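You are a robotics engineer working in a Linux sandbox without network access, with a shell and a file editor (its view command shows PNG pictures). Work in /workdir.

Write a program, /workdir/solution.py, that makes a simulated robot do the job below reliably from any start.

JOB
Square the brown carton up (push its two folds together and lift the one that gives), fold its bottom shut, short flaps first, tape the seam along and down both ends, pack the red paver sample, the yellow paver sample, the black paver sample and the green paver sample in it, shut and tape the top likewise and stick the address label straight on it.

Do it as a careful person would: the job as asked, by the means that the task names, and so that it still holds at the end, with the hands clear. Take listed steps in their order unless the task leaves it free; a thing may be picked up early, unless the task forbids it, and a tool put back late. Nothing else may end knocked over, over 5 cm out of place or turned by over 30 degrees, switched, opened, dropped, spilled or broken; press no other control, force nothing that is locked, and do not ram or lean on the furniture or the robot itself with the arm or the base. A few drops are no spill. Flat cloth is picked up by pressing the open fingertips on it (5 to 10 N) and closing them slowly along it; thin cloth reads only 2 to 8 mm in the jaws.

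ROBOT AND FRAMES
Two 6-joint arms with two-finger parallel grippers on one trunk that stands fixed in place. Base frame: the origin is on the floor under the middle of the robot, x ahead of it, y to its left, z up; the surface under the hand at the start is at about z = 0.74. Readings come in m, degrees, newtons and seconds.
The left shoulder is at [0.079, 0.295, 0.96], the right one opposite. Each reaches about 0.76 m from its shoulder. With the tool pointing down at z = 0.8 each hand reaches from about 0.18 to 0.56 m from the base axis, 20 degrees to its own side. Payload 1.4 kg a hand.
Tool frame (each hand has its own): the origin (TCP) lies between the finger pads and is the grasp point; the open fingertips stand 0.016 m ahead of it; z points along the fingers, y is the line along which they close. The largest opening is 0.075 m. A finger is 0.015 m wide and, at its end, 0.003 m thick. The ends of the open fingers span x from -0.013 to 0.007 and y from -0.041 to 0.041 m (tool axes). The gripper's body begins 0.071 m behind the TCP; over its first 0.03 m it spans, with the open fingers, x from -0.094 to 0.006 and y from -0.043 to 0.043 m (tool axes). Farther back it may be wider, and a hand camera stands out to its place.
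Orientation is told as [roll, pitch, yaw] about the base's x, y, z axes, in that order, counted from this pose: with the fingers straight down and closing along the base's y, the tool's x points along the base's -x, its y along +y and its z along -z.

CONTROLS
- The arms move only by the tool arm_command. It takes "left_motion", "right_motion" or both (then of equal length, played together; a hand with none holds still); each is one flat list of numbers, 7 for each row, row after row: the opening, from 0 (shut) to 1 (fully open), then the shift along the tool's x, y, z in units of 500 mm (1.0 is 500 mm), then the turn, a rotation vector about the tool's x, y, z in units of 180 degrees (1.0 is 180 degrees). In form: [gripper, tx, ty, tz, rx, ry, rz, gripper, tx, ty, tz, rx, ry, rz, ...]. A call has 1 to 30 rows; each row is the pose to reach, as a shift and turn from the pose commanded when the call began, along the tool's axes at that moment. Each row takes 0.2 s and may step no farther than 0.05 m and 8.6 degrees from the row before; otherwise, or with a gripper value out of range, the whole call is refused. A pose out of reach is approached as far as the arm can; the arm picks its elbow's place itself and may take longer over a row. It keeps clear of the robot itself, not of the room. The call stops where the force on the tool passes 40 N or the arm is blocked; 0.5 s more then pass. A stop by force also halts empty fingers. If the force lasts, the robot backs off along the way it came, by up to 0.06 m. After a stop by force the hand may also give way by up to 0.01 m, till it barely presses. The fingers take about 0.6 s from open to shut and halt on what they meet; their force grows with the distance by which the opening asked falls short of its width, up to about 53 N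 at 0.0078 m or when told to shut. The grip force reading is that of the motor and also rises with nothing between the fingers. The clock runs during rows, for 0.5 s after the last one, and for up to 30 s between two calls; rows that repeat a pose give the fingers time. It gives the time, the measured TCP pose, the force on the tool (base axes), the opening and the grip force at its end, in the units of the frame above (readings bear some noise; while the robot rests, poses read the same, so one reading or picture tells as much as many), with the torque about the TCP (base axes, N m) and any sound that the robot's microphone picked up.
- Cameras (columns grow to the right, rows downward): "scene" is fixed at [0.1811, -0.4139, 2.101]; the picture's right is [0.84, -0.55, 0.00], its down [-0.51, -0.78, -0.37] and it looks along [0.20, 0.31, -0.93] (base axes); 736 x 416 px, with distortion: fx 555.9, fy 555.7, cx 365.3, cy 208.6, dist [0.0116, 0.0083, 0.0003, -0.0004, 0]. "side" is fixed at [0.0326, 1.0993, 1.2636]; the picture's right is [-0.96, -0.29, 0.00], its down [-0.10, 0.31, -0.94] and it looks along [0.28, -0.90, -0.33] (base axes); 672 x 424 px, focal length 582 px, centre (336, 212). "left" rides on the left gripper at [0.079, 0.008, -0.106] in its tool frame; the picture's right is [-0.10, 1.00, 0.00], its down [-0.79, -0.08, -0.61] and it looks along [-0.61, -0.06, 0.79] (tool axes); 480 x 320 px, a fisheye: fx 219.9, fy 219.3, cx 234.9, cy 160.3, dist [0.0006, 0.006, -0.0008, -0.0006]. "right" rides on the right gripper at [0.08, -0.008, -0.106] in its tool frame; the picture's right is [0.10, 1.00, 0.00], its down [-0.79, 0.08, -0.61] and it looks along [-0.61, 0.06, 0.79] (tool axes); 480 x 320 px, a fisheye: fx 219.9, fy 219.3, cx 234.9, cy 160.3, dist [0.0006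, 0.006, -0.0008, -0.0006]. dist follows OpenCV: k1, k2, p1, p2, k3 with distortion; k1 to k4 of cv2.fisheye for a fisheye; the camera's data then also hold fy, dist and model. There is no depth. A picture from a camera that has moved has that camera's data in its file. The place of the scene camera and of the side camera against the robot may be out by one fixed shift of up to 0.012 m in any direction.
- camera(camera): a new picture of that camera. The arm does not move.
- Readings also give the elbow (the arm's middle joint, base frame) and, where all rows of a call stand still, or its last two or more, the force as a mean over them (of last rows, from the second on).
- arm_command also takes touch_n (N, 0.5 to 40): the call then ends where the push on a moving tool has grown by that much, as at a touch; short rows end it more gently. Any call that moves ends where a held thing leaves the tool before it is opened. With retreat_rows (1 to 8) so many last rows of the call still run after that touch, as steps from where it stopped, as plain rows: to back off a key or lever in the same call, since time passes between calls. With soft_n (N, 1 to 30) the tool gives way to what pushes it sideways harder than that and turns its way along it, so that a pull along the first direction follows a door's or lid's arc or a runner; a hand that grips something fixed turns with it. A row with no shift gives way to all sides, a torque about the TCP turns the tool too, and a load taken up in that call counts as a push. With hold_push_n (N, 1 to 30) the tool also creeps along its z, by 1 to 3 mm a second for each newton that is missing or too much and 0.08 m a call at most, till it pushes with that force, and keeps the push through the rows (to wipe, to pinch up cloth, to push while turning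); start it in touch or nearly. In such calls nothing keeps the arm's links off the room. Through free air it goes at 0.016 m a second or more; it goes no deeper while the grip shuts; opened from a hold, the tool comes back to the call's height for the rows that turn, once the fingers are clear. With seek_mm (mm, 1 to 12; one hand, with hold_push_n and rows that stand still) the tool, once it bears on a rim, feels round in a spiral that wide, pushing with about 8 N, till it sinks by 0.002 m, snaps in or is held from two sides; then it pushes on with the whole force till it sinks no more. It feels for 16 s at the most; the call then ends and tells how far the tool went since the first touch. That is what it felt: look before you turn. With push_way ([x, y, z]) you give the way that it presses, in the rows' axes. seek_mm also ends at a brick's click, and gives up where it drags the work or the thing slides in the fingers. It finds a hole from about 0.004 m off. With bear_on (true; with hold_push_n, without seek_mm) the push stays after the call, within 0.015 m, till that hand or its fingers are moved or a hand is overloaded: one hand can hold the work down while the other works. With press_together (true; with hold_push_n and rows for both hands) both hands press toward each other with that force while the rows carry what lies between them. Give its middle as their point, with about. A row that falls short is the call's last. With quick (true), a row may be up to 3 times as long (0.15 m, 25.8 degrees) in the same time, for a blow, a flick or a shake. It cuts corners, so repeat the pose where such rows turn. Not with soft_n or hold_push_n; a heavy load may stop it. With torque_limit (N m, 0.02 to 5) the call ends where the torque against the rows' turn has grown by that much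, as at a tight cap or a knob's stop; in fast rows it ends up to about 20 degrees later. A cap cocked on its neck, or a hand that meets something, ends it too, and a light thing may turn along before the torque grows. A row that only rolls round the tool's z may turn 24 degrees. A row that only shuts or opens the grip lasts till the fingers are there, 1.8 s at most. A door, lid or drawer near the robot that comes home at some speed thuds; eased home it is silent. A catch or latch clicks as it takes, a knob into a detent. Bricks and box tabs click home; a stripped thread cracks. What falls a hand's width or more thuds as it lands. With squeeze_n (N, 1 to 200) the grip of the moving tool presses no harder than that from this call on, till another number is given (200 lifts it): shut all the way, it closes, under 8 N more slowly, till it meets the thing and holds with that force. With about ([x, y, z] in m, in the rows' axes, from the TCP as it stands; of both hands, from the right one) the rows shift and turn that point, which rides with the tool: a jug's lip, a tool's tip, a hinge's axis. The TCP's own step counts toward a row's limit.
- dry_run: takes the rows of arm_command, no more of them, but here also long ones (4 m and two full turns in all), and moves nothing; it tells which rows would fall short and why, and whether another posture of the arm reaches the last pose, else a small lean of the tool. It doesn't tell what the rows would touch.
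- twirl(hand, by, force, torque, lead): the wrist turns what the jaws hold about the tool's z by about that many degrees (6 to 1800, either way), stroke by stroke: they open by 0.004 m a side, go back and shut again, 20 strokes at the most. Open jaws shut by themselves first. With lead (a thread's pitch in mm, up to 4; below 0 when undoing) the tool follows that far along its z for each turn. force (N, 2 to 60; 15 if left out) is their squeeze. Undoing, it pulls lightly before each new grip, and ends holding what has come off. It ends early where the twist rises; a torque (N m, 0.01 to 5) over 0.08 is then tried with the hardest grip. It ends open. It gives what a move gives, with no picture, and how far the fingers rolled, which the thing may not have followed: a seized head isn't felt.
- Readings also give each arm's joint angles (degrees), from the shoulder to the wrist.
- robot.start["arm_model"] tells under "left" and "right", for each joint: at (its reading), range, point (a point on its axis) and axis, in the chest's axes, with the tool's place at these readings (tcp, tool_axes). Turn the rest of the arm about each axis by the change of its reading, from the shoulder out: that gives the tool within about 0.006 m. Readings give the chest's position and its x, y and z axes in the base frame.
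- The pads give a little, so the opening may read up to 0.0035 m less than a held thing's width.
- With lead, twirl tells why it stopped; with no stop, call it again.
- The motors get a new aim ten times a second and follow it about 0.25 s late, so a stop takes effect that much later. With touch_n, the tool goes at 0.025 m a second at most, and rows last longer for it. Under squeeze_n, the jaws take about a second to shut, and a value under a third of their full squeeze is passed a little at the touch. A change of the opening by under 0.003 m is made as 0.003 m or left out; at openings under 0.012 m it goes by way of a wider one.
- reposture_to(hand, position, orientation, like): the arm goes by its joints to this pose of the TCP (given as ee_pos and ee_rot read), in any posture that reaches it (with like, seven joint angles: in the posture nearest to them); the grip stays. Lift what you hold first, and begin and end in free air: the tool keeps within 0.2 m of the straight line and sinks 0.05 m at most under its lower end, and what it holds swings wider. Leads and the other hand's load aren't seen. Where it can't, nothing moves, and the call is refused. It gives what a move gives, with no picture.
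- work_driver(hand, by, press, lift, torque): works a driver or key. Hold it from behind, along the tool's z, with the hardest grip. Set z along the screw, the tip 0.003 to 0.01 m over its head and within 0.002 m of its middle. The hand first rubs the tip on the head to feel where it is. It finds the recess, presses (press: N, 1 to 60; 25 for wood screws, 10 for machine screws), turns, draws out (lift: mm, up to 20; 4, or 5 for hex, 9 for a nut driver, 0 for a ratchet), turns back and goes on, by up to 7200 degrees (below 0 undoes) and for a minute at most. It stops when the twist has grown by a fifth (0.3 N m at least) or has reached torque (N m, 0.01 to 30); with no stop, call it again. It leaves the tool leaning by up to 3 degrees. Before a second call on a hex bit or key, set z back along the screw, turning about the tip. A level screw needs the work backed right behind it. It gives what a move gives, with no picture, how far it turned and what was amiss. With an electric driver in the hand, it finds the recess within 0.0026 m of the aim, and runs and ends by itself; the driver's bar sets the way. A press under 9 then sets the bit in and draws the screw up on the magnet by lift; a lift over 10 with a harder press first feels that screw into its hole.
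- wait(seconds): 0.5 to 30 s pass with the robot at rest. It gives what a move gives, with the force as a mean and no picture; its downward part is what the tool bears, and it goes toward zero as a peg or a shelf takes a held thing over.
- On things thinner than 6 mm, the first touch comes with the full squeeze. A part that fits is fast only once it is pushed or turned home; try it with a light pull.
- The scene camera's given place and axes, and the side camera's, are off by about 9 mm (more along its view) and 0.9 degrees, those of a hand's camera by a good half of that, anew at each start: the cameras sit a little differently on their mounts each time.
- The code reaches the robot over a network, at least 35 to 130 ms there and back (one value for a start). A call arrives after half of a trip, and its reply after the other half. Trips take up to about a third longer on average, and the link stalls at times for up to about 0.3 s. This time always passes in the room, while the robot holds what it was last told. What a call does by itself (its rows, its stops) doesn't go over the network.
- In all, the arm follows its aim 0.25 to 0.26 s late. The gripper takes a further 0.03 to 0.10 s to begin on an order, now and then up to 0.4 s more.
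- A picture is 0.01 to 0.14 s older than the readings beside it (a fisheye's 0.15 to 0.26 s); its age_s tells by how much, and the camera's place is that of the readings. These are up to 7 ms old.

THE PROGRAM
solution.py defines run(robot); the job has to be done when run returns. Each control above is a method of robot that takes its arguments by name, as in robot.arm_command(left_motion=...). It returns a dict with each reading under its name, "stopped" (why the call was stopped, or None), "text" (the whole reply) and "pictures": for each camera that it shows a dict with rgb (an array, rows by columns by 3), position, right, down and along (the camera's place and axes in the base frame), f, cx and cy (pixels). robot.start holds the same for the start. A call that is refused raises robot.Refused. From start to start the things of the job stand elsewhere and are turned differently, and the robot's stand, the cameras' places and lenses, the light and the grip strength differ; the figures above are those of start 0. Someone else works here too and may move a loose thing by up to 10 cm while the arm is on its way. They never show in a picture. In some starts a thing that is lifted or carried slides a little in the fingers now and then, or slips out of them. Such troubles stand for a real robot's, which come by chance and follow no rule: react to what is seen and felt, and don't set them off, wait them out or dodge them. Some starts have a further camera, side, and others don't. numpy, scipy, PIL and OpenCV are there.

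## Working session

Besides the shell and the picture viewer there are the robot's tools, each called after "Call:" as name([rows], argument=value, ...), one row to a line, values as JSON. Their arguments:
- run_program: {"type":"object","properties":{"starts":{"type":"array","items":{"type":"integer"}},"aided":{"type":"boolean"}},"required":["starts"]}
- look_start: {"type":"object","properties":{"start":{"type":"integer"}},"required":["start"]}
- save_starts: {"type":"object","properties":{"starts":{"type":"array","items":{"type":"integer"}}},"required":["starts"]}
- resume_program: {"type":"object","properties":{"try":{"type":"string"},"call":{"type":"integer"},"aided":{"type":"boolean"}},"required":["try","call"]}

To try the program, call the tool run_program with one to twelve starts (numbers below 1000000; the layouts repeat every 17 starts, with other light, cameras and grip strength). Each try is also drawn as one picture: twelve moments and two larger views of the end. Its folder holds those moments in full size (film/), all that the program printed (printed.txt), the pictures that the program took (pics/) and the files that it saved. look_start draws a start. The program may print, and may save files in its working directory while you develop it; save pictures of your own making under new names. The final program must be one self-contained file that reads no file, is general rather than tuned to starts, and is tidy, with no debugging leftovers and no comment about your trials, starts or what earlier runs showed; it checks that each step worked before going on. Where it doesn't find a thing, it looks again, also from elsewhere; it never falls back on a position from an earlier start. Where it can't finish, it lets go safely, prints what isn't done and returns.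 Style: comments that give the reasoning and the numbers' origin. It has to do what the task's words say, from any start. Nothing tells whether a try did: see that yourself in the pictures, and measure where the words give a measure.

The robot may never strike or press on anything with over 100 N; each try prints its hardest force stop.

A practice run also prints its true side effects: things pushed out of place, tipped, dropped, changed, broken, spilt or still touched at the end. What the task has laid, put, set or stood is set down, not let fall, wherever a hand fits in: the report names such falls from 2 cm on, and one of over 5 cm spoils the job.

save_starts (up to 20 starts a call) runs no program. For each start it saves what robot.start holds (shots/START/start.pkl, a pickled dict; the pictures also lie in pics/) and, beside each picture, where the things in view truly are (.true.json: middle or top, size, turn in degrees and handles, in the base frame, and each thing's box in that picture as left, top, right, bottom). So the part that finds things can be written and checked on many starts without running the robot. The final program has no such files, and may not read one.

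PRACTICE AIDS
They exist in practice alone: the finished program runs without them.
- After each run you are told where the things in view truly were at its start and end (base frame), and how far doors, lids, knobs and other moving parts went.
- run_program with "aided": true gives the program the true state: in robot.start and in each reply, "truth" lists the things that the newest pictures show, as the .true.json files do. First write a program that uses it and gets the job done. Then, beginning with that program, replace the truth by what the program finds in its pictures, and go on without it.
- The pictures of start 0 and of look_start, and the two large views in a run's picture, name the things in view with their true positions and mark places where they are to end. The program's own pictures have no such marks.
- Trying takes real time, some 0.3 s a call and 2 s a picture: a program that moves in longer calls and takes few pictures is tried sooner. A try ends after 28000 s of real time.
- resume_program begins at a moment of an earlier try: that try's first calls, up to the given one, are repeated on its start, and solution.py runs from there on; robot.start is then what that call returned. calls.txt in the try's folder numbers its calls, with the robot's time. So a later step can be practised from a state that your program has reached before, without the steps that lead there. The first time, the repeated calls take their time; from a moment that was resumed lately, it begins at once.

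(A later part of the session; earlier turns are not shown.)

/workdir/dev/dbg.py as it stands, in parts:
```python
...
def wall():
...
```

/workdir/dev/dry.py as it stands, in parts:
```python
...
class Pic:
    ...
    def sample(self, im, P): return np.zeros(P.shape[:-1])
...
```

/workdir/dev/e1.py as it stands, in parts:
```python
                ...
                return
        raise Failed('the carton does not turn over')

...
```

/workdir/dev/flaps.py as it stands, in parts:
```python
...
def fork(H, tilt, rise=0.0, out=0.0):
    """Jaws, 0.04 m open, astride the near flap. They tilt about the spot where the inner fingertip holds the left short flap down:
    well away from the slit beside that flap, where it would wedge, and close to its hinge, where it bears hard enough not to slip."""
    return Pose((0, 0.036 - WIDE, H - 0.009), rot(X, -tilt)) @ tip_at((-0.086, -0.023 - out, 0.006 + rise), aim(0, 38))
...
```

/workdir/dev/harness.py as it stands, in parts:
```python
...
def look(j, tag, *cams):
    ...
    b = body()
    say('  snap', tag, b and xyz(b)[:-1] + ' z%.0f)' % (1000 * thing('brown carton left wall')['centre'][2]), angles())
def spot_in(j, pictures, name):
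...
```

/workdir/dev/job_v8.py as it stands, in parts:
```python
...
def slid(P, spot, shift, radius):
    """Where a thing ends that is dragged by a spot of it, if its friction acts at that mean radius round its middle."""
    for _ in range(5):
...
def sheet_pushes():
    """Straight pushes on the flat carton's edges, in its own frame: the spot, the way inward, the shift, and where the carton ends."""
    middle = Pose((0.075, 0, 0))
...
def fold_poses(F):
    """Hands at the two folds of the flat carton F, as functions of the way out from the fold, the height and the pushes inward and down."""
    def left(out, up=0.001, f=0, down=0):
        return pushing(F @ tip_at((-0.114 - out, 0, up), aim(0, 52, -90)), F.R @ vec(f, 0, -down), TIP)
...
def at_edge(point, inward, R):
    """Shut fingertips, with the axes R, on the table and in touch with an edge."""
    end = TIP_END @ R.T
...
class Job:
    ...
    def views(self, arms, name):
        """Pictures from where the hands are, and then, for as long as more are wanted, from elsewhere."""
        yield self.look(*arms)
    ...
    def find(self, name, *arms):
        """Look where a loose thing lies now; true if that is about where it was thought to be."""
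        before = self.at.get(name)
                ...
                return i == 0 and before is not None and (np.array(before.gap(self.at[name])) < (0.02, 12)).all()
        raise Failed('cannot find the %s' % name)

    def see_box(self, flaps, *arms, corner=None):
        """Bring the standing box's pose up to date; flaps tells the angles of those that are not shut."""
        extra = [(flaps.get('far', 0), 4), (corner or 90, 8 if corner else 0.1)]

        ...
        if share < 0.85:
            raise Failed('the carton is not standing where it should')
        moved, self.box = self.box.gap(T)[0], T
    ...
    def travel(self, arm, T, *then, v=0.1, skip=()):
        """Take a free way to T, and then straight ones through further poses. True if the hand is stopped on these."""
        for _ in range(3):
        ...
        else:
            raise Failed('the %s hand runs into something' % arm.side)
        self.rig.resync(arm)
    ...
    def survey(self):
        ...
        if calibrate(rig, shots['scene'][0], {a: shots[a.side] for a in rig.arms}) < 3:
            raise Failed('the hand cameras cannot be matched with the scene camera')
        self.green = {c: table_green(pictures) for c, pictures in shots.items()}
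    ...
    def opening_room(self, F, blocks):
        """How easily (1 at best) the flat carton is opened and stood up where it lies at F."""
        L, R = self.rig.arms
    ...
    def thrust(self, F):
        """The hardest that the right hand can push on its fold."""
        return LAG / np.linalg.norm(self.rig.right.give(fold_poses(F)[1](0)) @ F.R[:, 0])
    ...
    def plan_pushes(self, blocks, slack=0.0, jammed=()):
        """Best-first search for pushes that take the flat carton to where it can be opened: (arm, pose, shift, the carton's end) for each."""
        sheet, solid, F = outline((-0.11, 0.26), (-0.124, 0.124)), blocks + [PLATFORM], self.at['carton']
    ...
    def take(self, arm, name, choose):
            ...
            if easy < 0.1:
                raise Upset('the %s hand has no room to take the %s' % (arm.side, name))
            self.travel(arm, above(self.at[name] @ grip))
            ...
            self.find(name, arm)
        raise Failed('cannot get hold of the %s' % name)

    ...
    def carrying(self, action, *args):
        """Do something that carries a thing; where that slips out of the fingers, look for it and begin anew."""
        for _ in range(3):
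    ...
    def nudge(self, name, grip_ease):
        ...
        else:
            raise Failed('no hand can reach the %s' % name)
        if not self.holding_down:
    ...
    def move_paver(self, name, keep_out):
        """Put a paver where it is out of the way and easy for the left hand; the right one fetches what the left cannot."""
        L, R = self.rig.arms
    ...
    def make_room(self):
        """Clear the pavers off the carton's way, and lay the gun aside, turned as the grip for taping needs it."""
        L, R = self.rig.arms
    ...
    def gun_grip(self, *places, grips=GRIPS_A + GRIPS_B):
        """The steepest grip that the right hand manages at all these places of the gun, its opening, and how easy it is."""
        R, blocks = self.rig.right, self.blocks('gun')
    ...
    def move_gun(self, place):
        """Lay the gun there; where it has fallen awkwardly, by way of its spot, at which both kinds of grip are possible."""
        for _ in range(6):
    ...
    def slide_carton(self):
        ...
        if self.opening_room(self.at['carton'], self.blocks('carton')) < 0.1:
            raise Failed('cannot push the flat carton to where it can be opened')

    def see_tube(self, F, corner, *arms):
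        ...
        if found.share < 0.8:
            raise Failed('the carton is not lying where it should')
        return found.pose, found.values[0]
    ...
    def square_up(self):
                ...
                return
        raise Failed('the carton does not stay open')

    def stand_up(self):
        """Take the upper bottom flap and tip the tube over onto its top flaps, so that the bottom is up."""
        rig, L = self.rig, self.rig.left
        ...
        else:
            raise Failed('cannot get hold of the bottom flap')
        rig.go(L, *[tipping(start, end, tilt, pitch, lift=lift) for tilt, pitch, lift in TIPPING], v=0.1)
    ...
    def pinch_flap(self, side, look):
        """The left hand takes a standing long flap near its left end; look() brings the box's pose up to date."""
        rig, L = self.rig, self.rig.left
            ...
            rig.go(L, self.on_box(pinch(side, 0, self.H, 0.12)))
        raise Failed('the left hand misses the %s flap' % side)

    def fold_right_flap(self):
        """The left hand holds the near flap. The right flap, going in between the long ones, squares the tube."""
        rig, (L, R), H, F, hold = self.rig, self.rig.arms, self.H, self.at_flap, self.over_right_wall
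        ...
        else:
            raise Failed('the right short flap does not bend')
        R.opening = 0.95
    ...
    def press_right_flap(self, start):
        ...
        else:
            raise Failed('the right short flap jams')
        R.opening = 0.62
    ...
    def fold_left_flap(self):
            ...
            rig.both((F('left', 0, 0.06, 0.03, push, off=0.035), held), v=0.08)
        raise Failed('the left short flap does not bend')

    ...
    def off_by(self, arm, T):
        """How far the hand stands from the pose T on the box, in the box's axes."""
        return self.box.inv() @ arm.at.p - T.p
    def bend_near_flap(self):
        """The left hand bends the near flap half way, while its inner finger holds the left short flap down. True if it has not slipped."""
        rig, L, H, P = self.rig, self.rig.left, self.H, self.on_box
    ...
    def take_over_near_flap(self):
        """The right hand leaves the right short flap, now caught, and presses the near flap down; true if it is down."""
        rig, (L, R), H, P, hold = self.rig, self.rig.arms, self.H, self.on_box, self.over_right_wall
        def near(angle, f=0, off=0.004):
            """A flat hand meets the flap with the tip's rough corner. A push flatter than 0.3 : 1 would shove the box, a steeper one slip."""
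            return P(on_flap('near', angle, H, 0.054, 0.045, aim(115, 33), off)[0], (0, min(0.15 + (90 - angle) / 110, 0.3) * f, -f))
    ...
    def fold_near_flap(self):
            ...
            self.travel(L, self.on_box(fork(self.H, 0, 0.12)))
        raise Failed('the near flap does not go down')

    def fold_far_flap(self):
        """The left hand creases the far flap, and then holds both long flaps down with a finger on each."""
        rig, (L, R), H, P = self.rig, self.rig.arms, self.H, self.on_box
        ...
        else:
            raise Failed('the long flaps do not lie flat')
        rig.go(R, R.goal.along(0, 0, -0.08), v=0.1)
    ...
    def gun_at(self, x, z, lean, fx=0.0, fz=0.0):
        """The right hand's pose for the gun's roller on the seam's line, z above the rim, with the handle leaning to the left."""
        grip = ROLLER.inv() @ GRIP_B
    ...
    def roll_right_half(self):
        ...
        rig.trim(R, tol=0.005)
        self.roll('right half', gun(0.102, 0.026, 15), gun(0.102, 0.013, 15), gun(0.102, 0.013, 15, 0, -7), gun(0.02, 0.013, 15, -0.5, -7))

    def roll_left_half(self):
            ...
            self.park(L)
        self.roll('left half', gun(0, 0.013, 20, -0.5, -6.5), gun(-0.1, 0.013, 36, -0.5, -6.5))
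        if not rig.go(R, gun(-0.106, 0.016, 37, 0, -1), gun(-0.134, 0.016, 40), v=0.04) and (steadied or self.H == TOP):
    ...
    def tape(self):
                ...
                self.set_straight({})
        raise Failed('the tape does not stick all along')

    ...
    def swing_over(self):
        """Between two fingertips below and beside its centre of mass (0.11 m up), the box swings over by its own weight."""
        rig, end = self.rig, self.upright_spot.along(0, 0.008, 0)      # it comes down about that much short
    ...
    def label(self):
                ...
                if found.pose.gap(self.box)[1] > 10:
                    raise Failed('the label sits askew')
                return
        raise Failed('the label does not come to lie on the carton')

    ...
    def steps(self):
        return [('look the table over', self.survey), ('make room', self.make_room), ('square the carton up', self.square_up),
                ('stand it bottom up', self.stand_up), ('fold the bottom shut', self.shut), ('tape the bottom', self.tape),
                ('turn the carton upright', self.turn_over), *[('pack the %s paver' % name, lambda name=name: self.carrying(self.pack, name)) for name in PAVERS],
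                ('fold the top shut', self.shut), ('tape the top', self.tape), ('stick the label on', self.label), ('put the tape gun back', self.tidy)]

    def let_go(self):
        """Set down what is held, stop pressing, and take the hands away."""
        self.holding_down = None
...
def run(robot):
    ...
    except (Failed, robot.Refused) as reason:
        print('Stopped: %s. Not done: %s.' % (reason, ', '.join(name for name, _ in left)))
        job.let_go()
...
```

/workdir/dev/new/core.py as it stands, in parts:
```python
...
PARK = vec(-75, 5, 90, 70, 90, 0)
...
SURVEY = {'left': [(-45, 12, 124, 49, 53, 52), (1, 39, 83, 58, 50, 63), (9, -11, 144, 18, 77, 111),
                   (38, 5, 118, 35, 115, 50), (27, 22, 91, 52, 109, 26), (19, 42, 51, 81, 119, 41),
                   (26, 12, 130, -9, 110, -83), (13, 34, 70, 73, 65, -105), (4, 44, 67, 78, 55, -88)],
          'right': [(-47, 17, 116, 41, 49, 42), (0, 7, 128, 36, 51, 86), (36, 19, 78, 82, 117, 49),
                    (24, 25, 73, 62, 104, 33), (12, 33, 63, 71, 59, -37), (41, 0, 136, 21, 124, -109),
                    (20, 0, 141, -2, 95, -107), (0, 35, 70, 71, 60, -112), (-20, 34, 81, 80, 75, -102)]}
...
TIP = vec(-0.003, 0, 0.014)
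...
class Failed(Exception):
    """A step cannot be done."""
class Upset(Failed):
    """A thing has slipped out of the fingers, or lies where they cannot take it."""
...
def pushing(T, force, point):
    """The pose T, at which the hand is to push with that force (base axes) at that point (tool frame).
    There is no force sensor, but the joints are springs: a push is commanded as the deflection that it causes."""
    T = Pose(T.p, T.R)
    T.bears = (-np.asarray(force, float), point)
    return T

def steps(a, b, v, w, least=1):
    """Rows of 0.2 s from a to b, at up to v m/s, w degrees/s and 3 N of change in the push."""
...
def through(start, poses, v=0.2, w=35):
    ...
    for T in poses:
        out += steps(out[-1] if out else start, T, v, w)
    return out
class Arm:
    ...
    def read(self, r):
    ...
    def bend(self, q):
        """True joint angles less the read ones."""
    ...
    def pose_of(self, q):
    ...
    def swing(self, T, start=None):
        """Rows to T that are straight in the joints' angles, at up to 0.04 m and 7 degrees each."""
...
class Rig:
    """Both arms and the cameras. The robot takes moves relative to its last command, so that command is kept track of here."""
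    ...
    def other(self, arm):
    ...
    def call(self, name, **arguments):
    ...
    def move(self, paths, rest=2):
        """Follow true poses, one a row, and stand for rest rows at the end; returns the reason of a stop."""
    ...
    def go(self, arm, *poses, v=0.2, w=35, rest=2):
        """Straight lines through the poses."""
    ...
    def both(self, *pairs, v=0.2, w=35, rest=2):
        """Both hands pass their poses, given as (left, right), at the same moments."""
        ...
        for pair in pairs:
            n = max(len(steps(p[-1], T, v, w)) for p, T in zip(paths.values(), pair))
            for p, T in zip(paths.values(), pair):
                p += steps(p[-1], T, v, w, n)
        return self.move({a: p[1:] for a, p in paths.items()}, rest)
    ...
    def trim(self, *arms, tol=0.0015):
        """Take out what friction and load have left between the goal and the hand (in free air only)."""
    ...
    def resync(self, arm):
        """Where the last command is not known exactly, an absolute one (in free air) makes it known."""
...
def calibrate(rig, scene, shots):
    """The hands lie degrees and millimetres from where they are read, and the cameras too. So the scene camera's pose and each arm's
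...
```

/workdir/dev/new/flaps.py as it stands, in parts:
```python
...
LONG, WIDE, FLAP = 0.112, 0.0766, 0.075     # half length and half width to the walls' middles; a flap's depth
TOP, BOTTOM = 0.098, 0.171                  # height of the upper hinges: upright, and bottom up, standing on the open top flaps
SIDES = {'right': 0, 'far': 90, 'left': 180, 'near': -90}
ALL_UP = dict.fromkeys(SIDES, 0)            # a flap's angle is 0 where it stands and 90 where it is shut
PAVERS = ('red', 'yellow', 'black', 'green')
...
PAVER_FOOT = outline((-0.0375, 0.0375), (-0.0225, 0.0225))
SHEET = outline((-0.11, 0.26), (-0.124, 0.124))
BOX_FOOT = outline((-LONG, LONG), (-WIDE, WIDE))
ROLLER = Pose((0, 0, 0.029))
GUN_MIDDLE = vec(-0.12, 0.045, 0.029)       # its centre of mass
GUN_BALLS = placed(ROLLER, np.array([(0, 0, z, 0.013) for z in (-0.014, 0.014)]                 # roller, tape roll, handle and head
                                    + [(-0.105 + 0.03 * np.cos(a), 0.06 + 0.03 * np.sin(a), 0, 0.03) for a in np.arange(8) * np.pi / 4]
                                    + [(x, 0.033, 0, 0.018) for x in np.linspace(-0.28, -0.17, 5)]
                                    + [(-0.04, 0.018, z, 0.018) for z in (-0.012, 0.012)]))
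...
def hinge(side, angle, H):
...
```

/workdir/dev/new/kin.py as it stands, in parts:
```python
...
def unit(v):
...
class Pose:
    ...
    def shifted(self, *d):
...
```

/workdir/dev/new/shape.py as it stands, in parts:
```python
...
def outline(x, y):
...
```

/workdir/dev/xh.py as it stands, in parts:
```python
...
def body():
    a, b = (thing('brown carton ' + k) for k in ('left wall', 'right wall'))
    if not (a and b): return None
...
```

```bash
cd /workdir/dev/new; cat > job.py <<'EOF'
from see import *
from heapq import heappop, heappush
from itertools import count, product

# Colour, shape and the turns at which to search for each loose thing; the label and the carton's bottom face the robot.
THINGS = {'label': ('white', LABEL, range(-64, 65, 8)), 'carton': ('card', FLAT, range(-150, 30, 5)), 'gun': ('red', GUN, range(-180, 180, 6)),
          **{name: (name, PAVER, range(0, 180, 12)) for name in PAVERS}}
# Postures from which a hand's camera looks down on the table: ahead of its shoulder, toward the middle, and outward.
LOOKOUTS = [vec(j, 0, 100, 76, 90, 0) for j in (-10, 30, -40)]

# ======== How the hands meet the things ========
#
# Card grips the front corner and the side of a fingertip (friction 0.65), but hardly its back corner. An arm is stiff along its
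# fingers and soft across them. The slants below follow from that, from the joints' limits and from keeping the two arms apart.

TIP_END = brick((-0.0105, 0.0045), (-0.003, 0.003), (0.016,)) - TIP     # corners of the shut fingers' end
LAG = 0.138     # the farthest that a pushing hand may be behind its command without being called blocked


def slant(dip, azimuth=0):
    """A grip on the gun's handle, 0.21 m from the roller, so that the backs of the fingers clear the tape roll."""
    return ROLLER @ Pose((-0.21, 0.033, -0.004), aim(azimuth, dip))


# The gun is moved with a grip from behind. For taping it has to be gripped the other way round and near its head, which the
# wrist can only do if the gun lies turned to the left. GUN_UP gives its axes when it stands on its roller.
MOVING_GRIPS = [slant(dip) for dip in (85, 75, 65, 55)]
TAPING_GRIP = ROLLER @ Pose((-0.178, 0.033, -0.004), rot(Y, -20) @ rot(Z, 180) @ DOWN)
GUN_GRIPS = MOVING_GRIPS + [TAPING_GRIP, slant(85, 180).shifted(0.02, 0, 0)]
GUN_UP = np.column_stack([-Z, X, -Y])


def heading(arm, point):
    d = point - arm.kin.base
    return np.degrees(np.arctan2(d[1], d[0]))


def above(T, share=1.0):
    """Up from a grip, and a little back along the fingers: clear of a paver's or the gun's height."""
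    return T.along(0, 0, -0.045 * share).shifted(0, 0, 0.025 * share)


def at_edge(point, inward, R):
    """Shut fingertips, with the axes R, on the table and in touch with an edge."""
    end = TIP_END @ R.T
    return tip_at(point - inward * (end @ inward).max() - Z * end[:, 2].min(), R)


def slid(P, spot, shift, radius):
    """Where a thing ends that is dragged by a spot of it, if its friction acts at that mean radius round its middle."""
    for _ in range(5):
        r = P.R @ spot
        P = P.turned(Z, np.degrees(np.cross(r, shift / 5)[2] / (radius ** 2 + r @ r)), P @ spot).shifted(shift / 5)
    return P


def sheet_pushes():
    """Straight pushes on the flat carton's edges, in its own frame: the spot, the way inward, the shift, and where the carton ends."""
    middle = Pose((0.075, 0, 0))
    spots = ([(vec(x, s * 0.124, 0), -s * Y) for s in (1, -1) for x in (-0.16, -0.09, 0, 0.09, 0.16)]
             + [(vec(s * 0.185, y, 0), -s * X) for s in (1, -1) for y in (-0.1, -0.05, 0, 0.05, 0.1)])
    for (spot, inward), turn, length in product(spots, (-40, -20, 0, 20, 40), (0.02, 0.04, 0.06, 0.08, 0.11)):
        shift = length * rot(Z, turn) @ inward
        end = slid(Pose(), spot, shift, 0.125)
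        if unit(end.p) @ (inward + end.R @ inward) > 1.83:      # the middle goes the way of the force, which must be within 24 degrees of square
            yield middle @ spot, inward, shift, middle @ end @ middle.inv()


def sliding(F, G):
    """How far the flat carton has to be pushed to get from F to G; a degree moves its corners by 0.0035 m."""
    return np.hypot(np.linalg.norm(F @ (0.075 * X) - G @ (0.075 * X)), 0.0035 * (yaw_of(F) - yaw_of(G)))


def fold_poses(F):
    """Hands at the two folds of the flat carton F, as functions of the way out from the fold, the height and the pushes inward and down.
    The left tip is a stop on the table; the right one leans over its fold, so that it can lift it by friction."""
    def left(out, up=0.001, f=0, down=0):
        return pushing(F @ tip_at((-0.114 - out, 0, up), aim(0, 52, -90)), F.R @ vec(f, 0, -down), TIP)

    def right(out, up=0.003, f=0, down=0):
        return pushing(F @ tip_at((0.265 + out, 0, up), aim(90, 72)), F.R @ vec(-f, 0, -down), TIP)
    return left, right


def vee(F, corner, f=0, out=0.0, up=0.0):
    """Open jaws astride the carton's upper right edge, which swings on a wall 0.15 m wide, the tube being opened to that corner angle."""
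    R, a = rot(Y, 18) @ aim(90, 68), np.radians(corner)
    edge = vec(0.113 + 0.15 * np.cos(a) + out, 0, 0.008 + 0.15 * np.sin(a) + up)
    finger = min((R @ vec(-0.003, y, 0.015) for y in (-0.031, 0.031)), key=lambda p: p[0])
    return pushing(F @ Pose(edge - 0.06 * X - finger, R), F.R @ vec(-1.5 * (f > 0), 0, -f), TIP)


def tipping(start, end, tilt, pitch, bend=None, lift=0.0):
    """Hand on the upper bottom flap while the tube (0.246 m long, 0.154 m high) goes over from lying at start to standing at end.
    The hand pitches ahead of the tube's tilt: the flap's crease, so bent, gives the torque that tips it."""
    a = np.radians(tilt)
    middle = start.toward(end, tilt / 90).shifted(0, 0, 0.077 * np.cos(a) + 0.123 * np.sin(a) + lift)
    flap = rot(X, -(pitch - tilt if bend is None else bend)) @ vec(0, -0.055, 0)
    return middle @ Pose(rot(X, -tilt) @ (vec(-0.035, -0.048, 0.075) + flap), rot(X, -pitch) @ rot(Z, -50) @ aim(90, 0, 90))


TIPPING = ((15, 42, 0), (30, 55, 0.005), (45, 66, 0.01), (60, 77, 0.01), (75, 88, 0.015), (90, 97, 0.025), (90, 90, 0.006))    # tilt, pitch, lift


def on_flap(side, angle, H, radius, across, R, off=0.004):
    """Hand with its tip on the outer face of a flap, radius from the hinge, and the direction in which it pushes."""
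    F, out = hinge(side, angle, H), rot(Z, SIDES[side]) @ X
    return tip_at(F @ (off * out + across * np.abs(np.cross(Z, out)) + radius * Z), R), -F.R @ out


def pinch(side, angle, H, radius=0.05):
    """Jaws on a long flap near its left end."""
    return hinge(side, angle, H) @ Pose((-0.06, 0, radius), aim(0, 50))


def fork(H, tilt, rise=0.0, out=0.0):
    """Jaws, 0.04 m open, astride the near flap. They tilt about the spot where the inner fingertip holds the left short flap down:
    well away from the slit beside that flap, where it would wedge, and close to its hinge, where it bears hard enough not to slip."""
    return Pose((0, 0.036 - WIDE, H - 0.009), rot(X, -tilt)) @ tip_at((-0.086, -0.023 - out, 0.006 + rise), aim(0, 38))


def straddle(H, y=0.0, rise=0.0):
    """A fingertip on either side of the seam, over the left short flap."""
    return tip_at((-0.07, y, H + 0.008 + rise), aim(0, 45))


def end_tips(B, y, z, out=0.0, f=0.0):
    """Shut fingertips at the two end walls of the box B; a tip touches with its corner, 0.008 m nearer than its middle."""
    return [pushing(B @ tip_at((s * (0.116 + out), y + 0.008, z), R), B.R @ vec(-s * f, 0, 0), TIP)
            for s, R in ((-1, aim(12, 47, -95)), (1, aim(135, 40, 50)))]


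def in_box(B, side, y, z, tilt, dip):
    """The left hand in the open box. With its camera it is 0.2 m long, so it only fits lengthwise, with the fingers near the right end."""
    return B @ Pose((0.058, side * y, z), rot(X, side * tilt) @ aim(0, dip))


# ======== The job ========


class Job:
    def __init__(self, robot):
        self.rig = Rig(robot)
        self.green = {}                             # the table's colour for each camera
        self.edge = self.wall = None                # x of the table's near edge and of the board behind the work
        self.at = {}                                # poses of the loose things on the table
        self.held, self.came_from = {}, None        # the thing and the grip for each hand that carries one; where it lay
        self.box, self.bulk = None, None            # the opened carton's pose, and its extent in that frame
        self.H, self.corner = BOTTOM, 90            # the height of its upper hinges; its corner angle while it can shear
        self.holding_down = None                    # the hand that keeps the long flaps shut
        self.laid = set()                           # the parts of the strip of tape that stick
        self.flat_spot = self.spot = self.upright_spot = self.gun_spot = self.gun_home = None

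    # ---- Seeing ----

    def balls(self):
        return np.concatenate([np.c_[C[0], r] for C, r in (body_balls(a, a.q + a.bend(a.q) - a.offset) for a in self.rig.arms)])

    def look(self, *arms):
        """Pictures of the scene camera and of these hands' cameras."""
        return [prepare(self.rig.look(c), self.green[c], self.balls()) for c in ('scene', *(a.side for a in arms))]

    def views(self, arms, name):
        """Pictures from where the hands are, and then, for as long as more are wanted, from elsewhere."""
        yield self.look(*arms)
        for q in LOOKOUTS:
            for arm in self.rig.arms[name == 'gun':]:       # the gun lies on the right
                if arm not in (*self.held, self.holding_down) and ease(arm, [arm.pose_of(q)], self.blocks(), 5) > 0.7:
                    if self.rig.other(arm) not in (*self.held, self.holding_down):
                        self.park(self.rig.other(arm))
                    self.travel(arm, arm.pose_of(q))
                    yield self.look(arm)
                    self.park(arm)
        yield self.look()

    def spot_in(self, pictures, name):
        """Note where a thing lies, if these pictures show it for sure."""
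        kind, parts, turns = THINGS[name]
        double = {'black': 'label', 'red': 'gun'}.get(name)     # the feeder and the gun have the colours of two pavers
        skip = self.blocks_of(double) if double in self.at else ()
        before = self.at.get(name)

        def allowed(xy):
            """On the table (the robot's own stand beside it is black too), and no farther from before than a push or a fall takes it."""
            x, y, paver = xy[..., 0], xy[..., 1], name in PAVERS
            on_top = (x > self.edge + (0.01 if paver else -0.03)) & (x < self.wall + 0.05) & (y < 0.4) & (y > (-0.6 if paver else -0.8))
            return on_top & (np.linalg.norm(xy - before.p[:2], axis=-1) < 0.2 + 0.2 * (name == 'gun')) if before else on_top

        def fitted(guess):
            middle = guess @ parts[0].mean(0)
            facing = sorted(pictures, key=lambda p: p.fisheye * np.linalg.norm(p.pose.inv() @ middle - 0.2 * Z))[:3]
            return fit(facing, kind, lambda: parts, guess)
        fits = [fitted(before)] if before else []
        if not fits or fits[0].share < 0.88:
            fits.append(fitted(search(pictures, kind, parts, turns, allowed, skip)))
        found = max(fits, key=lambda f: f.area * allowed(f.pose.p[:2]))
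        unmoved = before and before.gap(found.pose)[0] < 0.015      # then less will do: glare may take the colour out of one face
        sure = allowed(found.pose.p[:2]) and found.share > (0.55 if unmoved else 0.7)
        if sure:
            self.at[name] = found.pose
        return sure

    def find(self, name, *arms):
        """Look where a loose thing lies now; true if that is about where it was thought to be."""
        before = self.at.get(name)
        for i, pictures in enumerate(self.views(arms, name)):
            if self.spot_in(pictures, name):
                return i == 0 and before is not None and (np.array(before.gap(self.at[name])) < (0.02, 12)).all()
        raise Failed('cannot find the %s' % name)

    def see_box(self, flaps, *arms, corner=None):
        """Bring the standing box's pose up to date; flaps tells the angles of those that are not shut.
        Returns how far it has moved, or, given a guess at it, its corner angle."""
        extra = [(flaps.get('far', 0), 4), (corner or 90, 8 if corner else 0.1)]

        def shape(far, angle):
            return standing(self.H, {**flaps, 'far': far} if flaps else {}, angle)
        T, (_, angle), share, _ = fit(self.look(*arms), 'card', shape, self.box, extra)
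        if share < 0.85:
            raise Failed('the carton is not standing where it should')
        moved, self.box = self.box.gap(T)[0], T
        return angle if corner else moved

    # ---- Moving about ----

    def blocks_of(self, name):
        T = self.at[name]
        if name == 'label':     # the feeder, and the label that stands out of it
            return [block(T, (-0.036, 0.088), (-0.061, 0.061), (0, 0.075)), block(T, (-0.057, 0), (-0.038, 0.038), (0.07, 0.077))]
        if name == 'gun':       # the tape roll, and the rest
            return [block(T, (-0.16, -0.05), (0.005, 0.115), (0, 0.058)), block(T, (-0.295, 0.012), (-0.012, 0.046), (0, 0.05))]
        points = THINGS[name][1][0]
        return [block(T, *np.transpose([points.min(0), points.max(0)]))]

    def blocks(self, *skip):
        """The board behind the work, and all things but these."""
        out = [block(Pose(), (self.wall, self.wall + 0.3), (-0.9, 0.6), (0, TABLE + 0.2))]
        out += [b for name in self.at if name not in skip for b in self.blocks_of(name)]
        return out + ([block(self.box, *self.bulk)] if self.box and 'box' not in skip else [])

    def box_size(self, height):
        self.bulk = ((-LONG - 0.003, LONG + 0.003), (-WIDE - 0.003, WIDE + 0.003), (0, height))

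    def back_off(self, arm):
        self.rig.go(arm, arm.goal.along(0, 0, -0.025).shifted(0, 0, 0.025), v=0.1)

    def travel(self, arm, T, *then, v=0.1, skip=()):
        """Take a free way to T, and then straight ones through further poses. True if the hand is stopped on these."""
        for _ in range(3):
            arm.bias = np.zeros(6)
            if not self.rig.move({arm: free_path(arm, T, self.blocks(*skip), self.rig.other(arm))}):
                break
            self.back_off(arm)
        else:
            raise Failed('the %s hand runs into something' % arm.side)
        self.rig.resync(arm)
        if then and self.rig.go(arm, *then, v=v):
            self.back_off(arm)
            return True
        return False

    def place_hands(self, left, right):
        L, R = self.rig.arms
        if apart(L, L.reach(left), R, R.q) < 0.02:
            self.park(R)
        self.travel(L, left)
        self.travel(R, right)

    def park(self, arm):
        if arm.goal.gap(arm.pose_of(PARK))[0] > 0.02:
            self.travel(arm, arm.pose_of(PARK))

    # ---- Taking stock ----

    def survey(self):
        """Calibrate arms and cameras, and find everything."""
        rig = self.rig
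        rig.park()
        for a in rig.arms:
            rig.resync(a)
        taken = [(rig.look('scene'), 'scene', self.balls())]
        for postures in zip(SURVEY['left'], SURVEY['right']):
            rig.move({a: a.swing(a.pose_of(vec(*q))) for a, q in zip(rig.arms, postures)})
            taken += [(rig.look(a.side), a.side, self.balls()) for a in rig.arms]
        rig.park()
        shots = {c: [p for p, camera, _ in taken if camera == c] for c in ('scene', 'left', 'right')}
        if calibrate(rig, shots['scene'][0], {a: shots[a.side] for a in rig.arms}) < 3:
            raise Failed('the hand cameras cannot be matched with the scene camera')
        self.green = {c: table_green(pictures) for c, pictures in shots.items()}
        scene, *_ = [prepare(p, self.green[camera], balls) for p, camera, balls in taken]
        self.edge, self.wall = table_limits(scene)
        for name in THINGS:     # the gun may reach out of the scene camera's picture
            if not self.spot_in([scene] + (shots['right'] if name == 'gun' else []), name):
                self.find(name)

    def choose_places(self):
        """Where the box is to stand, and where the flat carton is to lie to be opened. Only with the box near (0.41, -0.13) and turned
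        by about -55 degrees can the left hand work along its seam and the right one roll the gun over it, both clear of each other."""
        fixed = self.blocks('carton', 'gun', *PAVERS)
        body = BOX_FOOT + (0, 0, 0.07, 0)

        def standing_near(x, y, yaw):
            def good(B):
                return min(gap_to(placed(B, body), fixed) / 0.06, (B.p[0] - self.edge - 0.075) / 0.025, 1) - 3 * np.linalg.norm(B.p[:2] - (x, y))
            return best([on_table(x + dx, y + dy, yaw) for dx in np.arange(-0.01, 0.021, 0.005) for dy in np.arange(-0.03, 0.011, 0.01)], good)[0]

        def handy(F):
            return self.opening_room(F, fixed) - 1.5 * sliding(F, self.at['carton']) - abs(yaw_of(F) + 85) / 200
        self.spot, self.upright_spot = standing_near(0.405, -0.145, -55), standing_near(0.41, -0.115, -56)
        spots = [on_table(x, y, yaw) for x in np.arange(0.33, 0.5, 0.02) for y in np.arange(-0.31, -0.06, 0.02) for yaw in range(-108, -60, 8)]
        self.flat_spot = best([self.at['carton']] + spots, handy)[0]

    def opening_room(self, F, blocks):
        """How easily (1 at best) the flat carton is opened and stood up where it lies at F."""
        L, R = self.rig.arms
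        leaning = outline((-0.19, 0.26), (-0.124, 0.124)) + (0, 0, 0.07, 0)      # bent over, the tube leans 0.08 m beyond its left fold
        room = min(gap_to(placed(F, leaning), blocks) / 0.02, ((F @ (0.26 * X))[0] - self.edge) / 0.08, ((F @ (-0.11 * X))[0] - self.edge) / 0.05)
        if room < 0.2:
            return room - 9
        left, right = fold_poses(F)
        lifting = [tipping(F, self.spot, *pose) for pose in ((0, 30, 0), (0, 30), (45, 66))]
        room = min(room, ease(L, [left(0.025), left(0)] + lifting, blocks), ease(R, [right(0), vee(F, 40), vee(F, 148)], blocks))
        return room if room < 0 else min(room, (self.thrust(F) - 14) / 8)       # it takes 16 to 18 N to open

    def thrust(self, F):
        """The hardest that the right hand can push on its fold."""
        return LAG / np.linalg.norm(self.rig.right.give(fold_poses(F)[1](0)) @ F.R[:, 0])

    def edge_style(self, point, inward, shift, blocks, jammed):
        """The arm and the hand's pose for a push with the fingertips on the table, and how easy it is; jammed lists poses that have failed."""
        way = unit(shift)

        def start(azimuth, dip, roll):
            return at_edge(point, inward, aim(np.degrees(np.arctan2(way[1], way[0])) + azimuth, dip, roll))

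        def easy(option):
            arm, T = option
            if T.R[:, 2] @ unit(point - arm.kin.base) < 0.2 or T.R[:, 2] @ inward < 0.6 * T.R[2, 2]:     # a finger leaning far over the edge rides up
                return -9
            if any((np.array(T.gap(E)) < (0.04, 20)).all() for E in jammed):
                return -9
            body = placed(T, hand_balls(0))
            score = min(((body[:, 2] - body[:, 3])[body[:, 3] >= 0.01].min() - TABLE - 0.008) / 0.012, (T.p[0] - 0.025 * way[0] - self.edge) / 0.02)
            poses = [T.shifted(-0.025 * way), T.shifted(shift)]
            if score > 0.3:
                score = min(score, ease(arm, poses + [E.shifted(0, 0, 0.04) for E in poses], blocks, 14, 0.012))
            for give in (arm.give(E) for E in poses if score > 0.3):
                # Where the stiff fingers lead, the table's friction digs them in; where they stand steeply, a millimetre's error presses hard.
                stuck = np.linalg.solve(give, way)
                score = min(score, 1.1 - 2 * give[2] @ way / give[2, 2], give[2, 2] / 0.0035, 0.8 + 2 * stuck[2] / np.linalg.norm(stuck[:2]))
            return score - abs(T.R[:, 2] @ way) / 10
        poses = [start(s * azimuth, dip, roll) for s in (1, -1) for azimuth in (75, 90, 105, 120, 140)
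                 for dip in (34, 42, 50, 60) for roll in (-90, 90, -45, 45)]
        return best(list(product(self.rig.arms, poses)), easy)

    def plan_pushes(self, blocks, slack=0.0, jammed=()):
        """Best-first search for pushes that take the flat carton to where it can be opened: (arm, pose, shift, the carton's end) for each."""
        solid, F = blocks + [PLATFORM], self.at['carton']
        gap = min(gap_to(placed(F, SHEET), solid) - 0.002, 0.012)
        want, room = np.clip(self.opening_room(self.flat_spot, blocks) - 0.1, 0.4, 0.7) - slack, self.opening_room(F, blocks)
        choices, order, waiting, seen, plan = list(sheet_pushes()), count(), [], set(), []
        for arm in self.rig.arms:
            arm.opening = 0

        def branch(F, pushes):
            for push in choices:
                heappush(waiting, (sliding(F @ push[3], self.flat_spot) + 0.012 * len(pushes), next(order), F, pushes, push))
        branch(F, [])
        for _ in range(1500):
            if room > want or not waiting:
                break
            *_, F, pushes, (spot, inward, shift, moved) = heappop(waiting)
            end = F @ moved
            cell = tuple(np.round(vec(*end.p[:2] / 0.015, yaw_of(end) / 4)))
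            if cell in seen or (end @ (0.075 * X))[0] < self.edge + 0.07:       # its middle has to stay well on the table
                continue
            if any(gap_to(placed(G, SHEET), solid) < gap for G in (F.toward(end, 0.5), end)):
                continue
            (arm, T), score = self.edge_style(F @ spot, F.R @ inward, F.R @ shift, blocks, jammed)
            if score > 0.45:
                seen.add(cell)
                pushes, there = pushes + [(arm, T, F.R @ shift, end)], self.opening_room(end, blocks)
                if there > room + 0.03:
                    plan, room = pushes, there
                branch(end, pushes)
        return plan

    # ---- Picking and placing ----

    def take(self, arm, name, choose):
        """Pick a thing up, after a last look from close by; choose() gives the grip in its frame, the opening and the ease. Returns the grip."""
        rig = self.rig
        if name == 'gun':       # the widths that it may have in the jaws, its mass and that mass's centre, its shape
            widths, mass, middle, balls = (0.022,), 0.4, GUN_MIDDLE, GUN_BALLS
        else:
            widths, mass, middle, balls = (0.045, 0.035), 0.27, 0.0175 * Z, np.array([(x, 0, 0.0175, 0.03) for x in (-0.02, 0.02)])
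        for _ in range(5):
            grip, arm.opening, easy = choose()
            if easy < 0.1:
                raise Upset('the %s hand has no room to take the %s' % (arm.side, name))
            self.travel(arm, above(self.at[name] @ grip))
            if not self.find(name, arm):
                continue
            T = self.at[name] @ grip
            rig.go(arm, above(T, 0.75), v=0.1)
            rig.trim(arm)
            if arm.at.p[2] - arm.goal.p[2] < 0.012:     # else a finger stands on something
                rig.go(arm, T, v=0.08)
            if arm.at.p[2] - T.p[2] < 0.012:
                rig.trim(arm)
                rig.grip(arm, 0, rows=4)
                if min(abs(arm.width - w) for w in widths) < 0.004:
                    arm.load, arm.carried, arm.bias = (mass, grip.inv() @ middle), placed(grip.inv(), balls), np.zeros(6)
                    self.held[arm] = name, grip
                    self.came_from = self.at.pop(name)
                    rig.go(arm, T.shifted(0, 0, 0.012), above(T), v=0.1)
                    return grip
            rig.grip(arm, 1.0)
            rig.go(arm, above(T, 1.2), v=0.1)
            self.find(name, arm)
        raise Failed('cannot get hold of the %s' % name)

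    def release(self, arm, opening):
        name, grip = self.held.pop(arm)
        T = arm.goal @ grip.inv()
        self.at[name] = on_table(*T.p[:2], yaw_of(T))
        arm.load, arm.carried, arm.bias = (0.0, 0 * Z), np.zeros((0, 4)), np.zeros(6)
        self.rig.grip(arm, opening, rows=4)

    def put(self, arm, place):
        """Set the held thing down; aiming 0.002 m too deep makes up for the joints' friction."""
        name, grip = self.held[arm]
        T = place @ grip
        self.travel(arm, above(T))
        self.rig.trim(arm)
        self.rig.go(arm, T.shifted(0, 0, 0.012), T.shifted(0, 0, -0.002), v=0.06)
        self.release(arm, 0.7 if name == 'gun' else 0.85)
        self.rig.go(arm, above(T, 1.1), v=0.12)
        self.find(name, arm)

    def carrying(self, action, *args):
        """Do something that carries a thing; where that slips out of the fingers, look for it and begin anew."""
        for _ in range(5):
            try:
                return action(*args)
            except Upset:
                for arm, (name, _) in list(self.held.items()):
                    self.release(arm, 0.85)
                    self.park(arm)
                    self.find(name)
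        return action(*args)

    def paver_grip(self, arm, name, dips, P=None):
        """The easiest grip across a paver (where it lies, or at P), its opening and how easy it is."""
        P, blocks, before = P or self.at[name], self.blocks(name), arm.opening

        def easy(option):
            grip, dip, arm.opening = option
            return ease(arm, [P @ grip, above(P @ grip)], blocks, 12, 0.008) - dip / 500 + arm.opening / 2 - 0.45
        # At that height the fingertips stay 0.01 m over the table; the openings leave 0.011 and 0.006 m on either side.
        (grip, _, opening), score = best([(Pose((0, 0, 0.0255), aim(a, d)), d, o) for a in (0, 180) for d in dips for o in (0.9, 0.76)], easy)
        arm.opening = before
        return grip, opening, score

    def nudge(self, name, grip_ease):
        """Push or pull a thing that no hand can grip by 0.05 m, with shut fingertips, toward where grip_ease(pose) is higher."""
        if name == 'gun':       # by its handle, its head or its roll
            middle, radius, arms, foot = Pose(GUN_MIDDLE * (1, 1, 0)), 0.07, self.rig.arms[1:], GUN_BALLS
            spots = ([(vec(x, 0.033 + s * 0.011, 0), -s * Y) for s in (-1, 1) for x in (-0.275, -0.2)]
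                     + [(vec(-0.005, -0.012, 0), Y), (vec(-0.025, 0.04, 0), -Y)]
                     + [(vec(-0.105, 0.06, 0) + 0.056 * n, -n) for n in (rot(Z, a) @ X for a in (50, 90, 130, -90))])
        else:
            middle, radius, arms, foot = Pose(), 0.0235, self.rig.arms, PAVER_FOOT
            spots = [(vec(s * 0.0375, 0, 0), -s * X) for s in (-1, 1)] + [(vec(x, s * 0.0225, 0), -s * Y) for s in (-1, 1) for x in (-0.027, 0, 0.027)]
        P, blocks, solid = self.at[name], self.blocks(name), self.blocks(name, 'carton')
        pushes = [(spot, P.R @ rot(Z, turn) @ inward) for spot, inward in spots for turn in (-25, 0, 25)]

        def after(spot, way):
            return slid(P @ middle, spot - middle.p, 0.05 * way, radius) @ middle.inv()

        def worth(push):
            end = after(*push)
            centre, grip = end @ middle.p, end @ (2 * middle.p)
            room = min(gap_to(placed(end, foot), solid), centre[0] - self.edge - 0.04, 0.36 - centre[1], centre[1] + 0.68, 0.01)
            return np.clip(grip_ease(end), -1, 0.7) + 60 * room - 3 * min(np.linalg.norm(grip - a.kin.base) for a in arms)

        def poses(arm, dip, roll, swing):
            touch = P @ spot + 0.028 * Z
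            T = tip_at(touch - 0.02 * way, aim(heading(arm, touch) + swing, dip, roll))
            # A nearly stretched arm stays high by its friction, so the hand is drawn down by 6 N.
            return [T.shifted(0, 0, 0.035), pushing(T, -6 * Z, TIP), pushing(T.shifted(0.062 * way), 4 * way - 6 * Z, TIP),
                    T.shifted(0.055 * way + 0.04 * Z)]

        def easy(style):
            path = poses(*style)
            clear = name != 'gun' or between(placed(path[1], hand_balls(0)), placed(P, foot)) > 0.002
            return min(ease(style[0], path, blocks, 12, 0.008), 0.8 * clear) + style[1] / 200 - abs(style[3]) / 300
        for arm in arms:
            arm.opening = 0
        styles = list(product(arms, (28, 34, 40, 46, 55, 70), (90, -90), (0, -35, 35)))
        for spot, way in sorted(pushes, key=worth, reverse=True):
            (arm, *style), score = best(styles, easy)
            if score > 0.6:
                break
        else:
            raise Failed('no hand can reach the %s' % name)
        if not self.holding_down:
            self.park(self.rig.other(arm))
        self.travel(arm, *poses(arm, *style), v=0.05)
        self.at[name] = after(spot, way)
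        self.park(arm)
        self.find(name)
        if 'carton' in self.at:
            self.find('carton')

    def move_paver(self, name, keep_out):
        """Put a paver where it is out of the way and easy for the left hand; the right one fetches what the left cannot."""
        L, R = self.rig.arms
        dips = (46, 52, 60, 70, 80, 90)
        for _ in range(4):
            arm = best([L, R], lambda a: self.paver_grip(a, name, dips)[2] + 0.3 * (a is L))[0]
            if self.paver_grip(arm, name, dips)[2] > 0.2:
                break
            self.nudge(name, lambda P: max(self.paver_grip(a, name, (46, 60, 80), P)[2] for a in (L, R)))
        self.park(self.rig.other(arm))
        scene = self.look()[0]
        taken = scene.free * (1 - likeness(scene, 'table')) * (1 - likeness(scene, THINGS[name][0]))      # by anything, known or not
        others = self.blocks(name)
        grip = self.take(arm, name, lambda: self.paver_grip(arm, name, dips))

        def fits(P):
            balls = placed(P, PAVER_FOOT)
            room = min(gap_to(balls, others) / 0.035, (balls[:, 0].min() - self.edge) / 0.015, 1)
            if room < 0.3:
                return room - 9
            bare = 1 - 4 * scene.sample(taken, placed(P, PAVER_FOOT * (1.5, 2, 0, 1))[None, :, :3]).mean() - max(P.p[1] - 0.32, 0) * 20
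            aside = min(between(balls, keep_out) / 0.02, 1)
            now = ease(arm, [P @ grip, above(P @ grip, 1.1)], others, 12, 0.008)
            later = max(ease(L, [P @ Pose(grip.p, aim(azimuth, 55))], others, 12, 0.008) for azimuth in (0, 180))
            return min(room, bare, now, later) + 0.5 * aside - np.linalg.norm(P.p[:2] - (0.4, 0.25))
        carried, opening, arm.carried, arm.opening = arm.carried, arm.opening, np.zeros((0, 4)), 0.85     # it is the open hand that needs room
        turn = yaw_of(Pose(R=grip.R @ DOWN))
        places = [on_table(x, y, yaw - turn) for x in np.arange(0.24, 0.61, 0.02) for y in np.arange(0.0, 0.39, 0.02) for yaw in (-35, 0, 35)]
        place = best(places, fits)[0]
        arm.carried, arm.opening = carried, opening
        self.put(arm, place)
        if arm is R:
            self.park(R)

    def make_room(self):
        """Clear the pavers off the carton's way, and lay the gun aside, turned as the grip for taping needs it."""
        L, R = self.rig.arms
        self.choose_places()
        pushes = self.plan_pushes(self.blocks('carton', 'gun', *PAVERS))
        way = through(self.at['carton'], [push[3] for push in pushes] + [self.flat_spot])
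        # To be kept free: the sheet's way, the hands that push it, the left hand's place at the fold, and the box with its drift.
        keep_out = np.concatenate(
            [placed(F, SHEET + (0, 0, 0, 0.015)) for F in way]
            + [placed(T.shifted(d), hand_balls(0) + (0, 0, 0, 0.012)) for _, T, shift, _ in pushes for d in (-0.025 * unit(shift), shift)]
            + [placed(self.flat_spot, np.array([(-0.17, y, 0, 0.04) for y in (-0.07, 0, 0.07)]))]
            + [placed(B, BOX_FOOT + (0, 0, 0, 0.04)) for B in (self.spot, self.upright_spot)])
        for _ in range(7):
            behind = [n for n in PAVERS if self.at[n].p[1] < 0.06]      # there the box would bar the left hand's way
            name, depth = best(PAVERS, lambda n: -gap_to(keep_out, self.blocks_of(n)) + 0.3 * (n in behind))
            if depth < 0:
                break
            self.carrying(self.move_paver, name, keep_out)
        self.park(L)
        keep_out = np.concatenate([keep_out, placed(self.flat_spot, np.array([(0.3, 0, 0, 0.04)]))])      # the right hand's place at its fold
        board = self.blocks(*self.at)

        def handy(G):
            balls = placed(G, GUN_BALLS)
            room = min(between(balls, keep_out), gap_to(balls, board), (G @ GUN_MIDDLE)[0] - self.edge - 0.055, balls[:, 1].min() + 0.76, 0.03) / 0.03
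            if room < 0:
                return room - 9
            beyond = G.shifted(0.02 * unit(G.p - R.kin.base))       # it may come to lie that much farther out
            taping, moving = self.gun_grip(G, beyond, grips=[TAPING_GRIP])[2], self.gun_grip(G, self.at['gun'], grips=MOVING_GRIPS)[2]
            return min(room, taping, moving + 0.4) - abs(G.p[1] + 0.45) / 10
        handles = [on_table(x, y, yaw) for x in np.arange(0.23, 0.48, 0.03) for y in np.arange(-0.68, -0.5, 0.025) for yaw in (10, 25, 40, 55)]
        self.gun_spot = best([G.along(-TAPING_GRIP.p * (1, 1, 0)) for G in handles], handy)[0]
        self.carrying(self.move_gun, self.gun_spot)

    def gun_grip(self, *places, grips=GUN_GRIPS):
        """The steepest grip that the right hand manages at all these places of the gun, its opening, and how easy it is."""
        R, blocks = self.rig.right, self.blocks('gun')

        def easy(grip):
            return ease(R, [T for G in places for T in (G @ grip, above(G @ grip, 1.1))], blocks, 12, 0.008) - (1 + grip.R[2, 2]) / 10
        before, R.opening = R.opening, 0.7
        grip, score = best(grips, easy)
        R.opening = before
        return grip, 0.7, score

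    def move_gun(self, place):
        """Lay the gun there; where it has fallen awkwardly, by way of its spot, at which both kinds of grip are possible."""
        for _ in range(6):
            if self.gun_grip(self.at['gun'], place)[2] > 0.15:
                break
            if self.gun_grip(self.at['gun'], self.gun_spot)[2] > 0.15:
                self.move_gun(self.gun_spot)
            else:
                self.nudge('gun', lambda G: self.gun_grip(G)[2])
        self.take(self.rig.right, 'gun', lambda: self.gun_grip(self.at['gun'], place))
        self.gun_home = self.gun_home or self.came_from
        self.put(self.rig.right, place)

    def stow_gun(self):
        if self.held:
            self.put(self.rig.right, self.gun_spot)
        elif (np.array(self.at['gun'].gap(self.gun_spot)) > (0.06, 15)).any():
            self.move_gun(self.gun_spot)

    # ---- Squaring ----

    def slide_carton(self):
        """Push the flat carton, with one fingertip at a time, to where it can be opened; each push is planned on a new picture."""
        jammed = []
        for attempt in range(14):
            self.find('carton')
            pushes = self.plan_pushes(self.blocks('carton'), 0.025 * attempt, jammed)
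            if not pushes:
                break
            arm, T, shift, end = pushes[0]
            way = unit(shift)
            self.park(self.rig.other(arm))
            # The carton's edges are as little as 0.003 m high, so the fingertips stay pressed on the table, whose friction they have to overcome.
            if self.travel(arm, T.shifted(0.04 * Z - 0.025 * way), T.shifted(0.006 * Z - 0.025 * way), pushing(T.shifted(-0.022 * way), -3 * Z, TIP),
                           *[pushing(E, 3 * way - 3 * Z, TIP) for E in (T.shifted(-0.005 * way), T.shifted(shift))],
                           T.shifted(shift + 0.003 * Z), T.shifted(shift + 0.04 * Z - 0.01 * way), v=0.06):
                jammed.append(T)
            else:
                self.at['carton'] = end
        if self.opening_room(self.at['carton'], self.blocks('carton')) < 0.1:
            raise Failed('cannot push the flat carton to where it can be opened')

    def see_tube(self, F, corner, *arms):
        """Pose and corner angle of the lying carton, whether it is open as thought, half open, or has fallen flat."""
        pictures = self.look(*arms)
        flat = search(pictures, 'card', FLAT, yaw_of(F) + np.arange(-25, 26, 5), lambda xy: np.linalg.norm(xy - F.p[:2], axis=-1) < 0.2)
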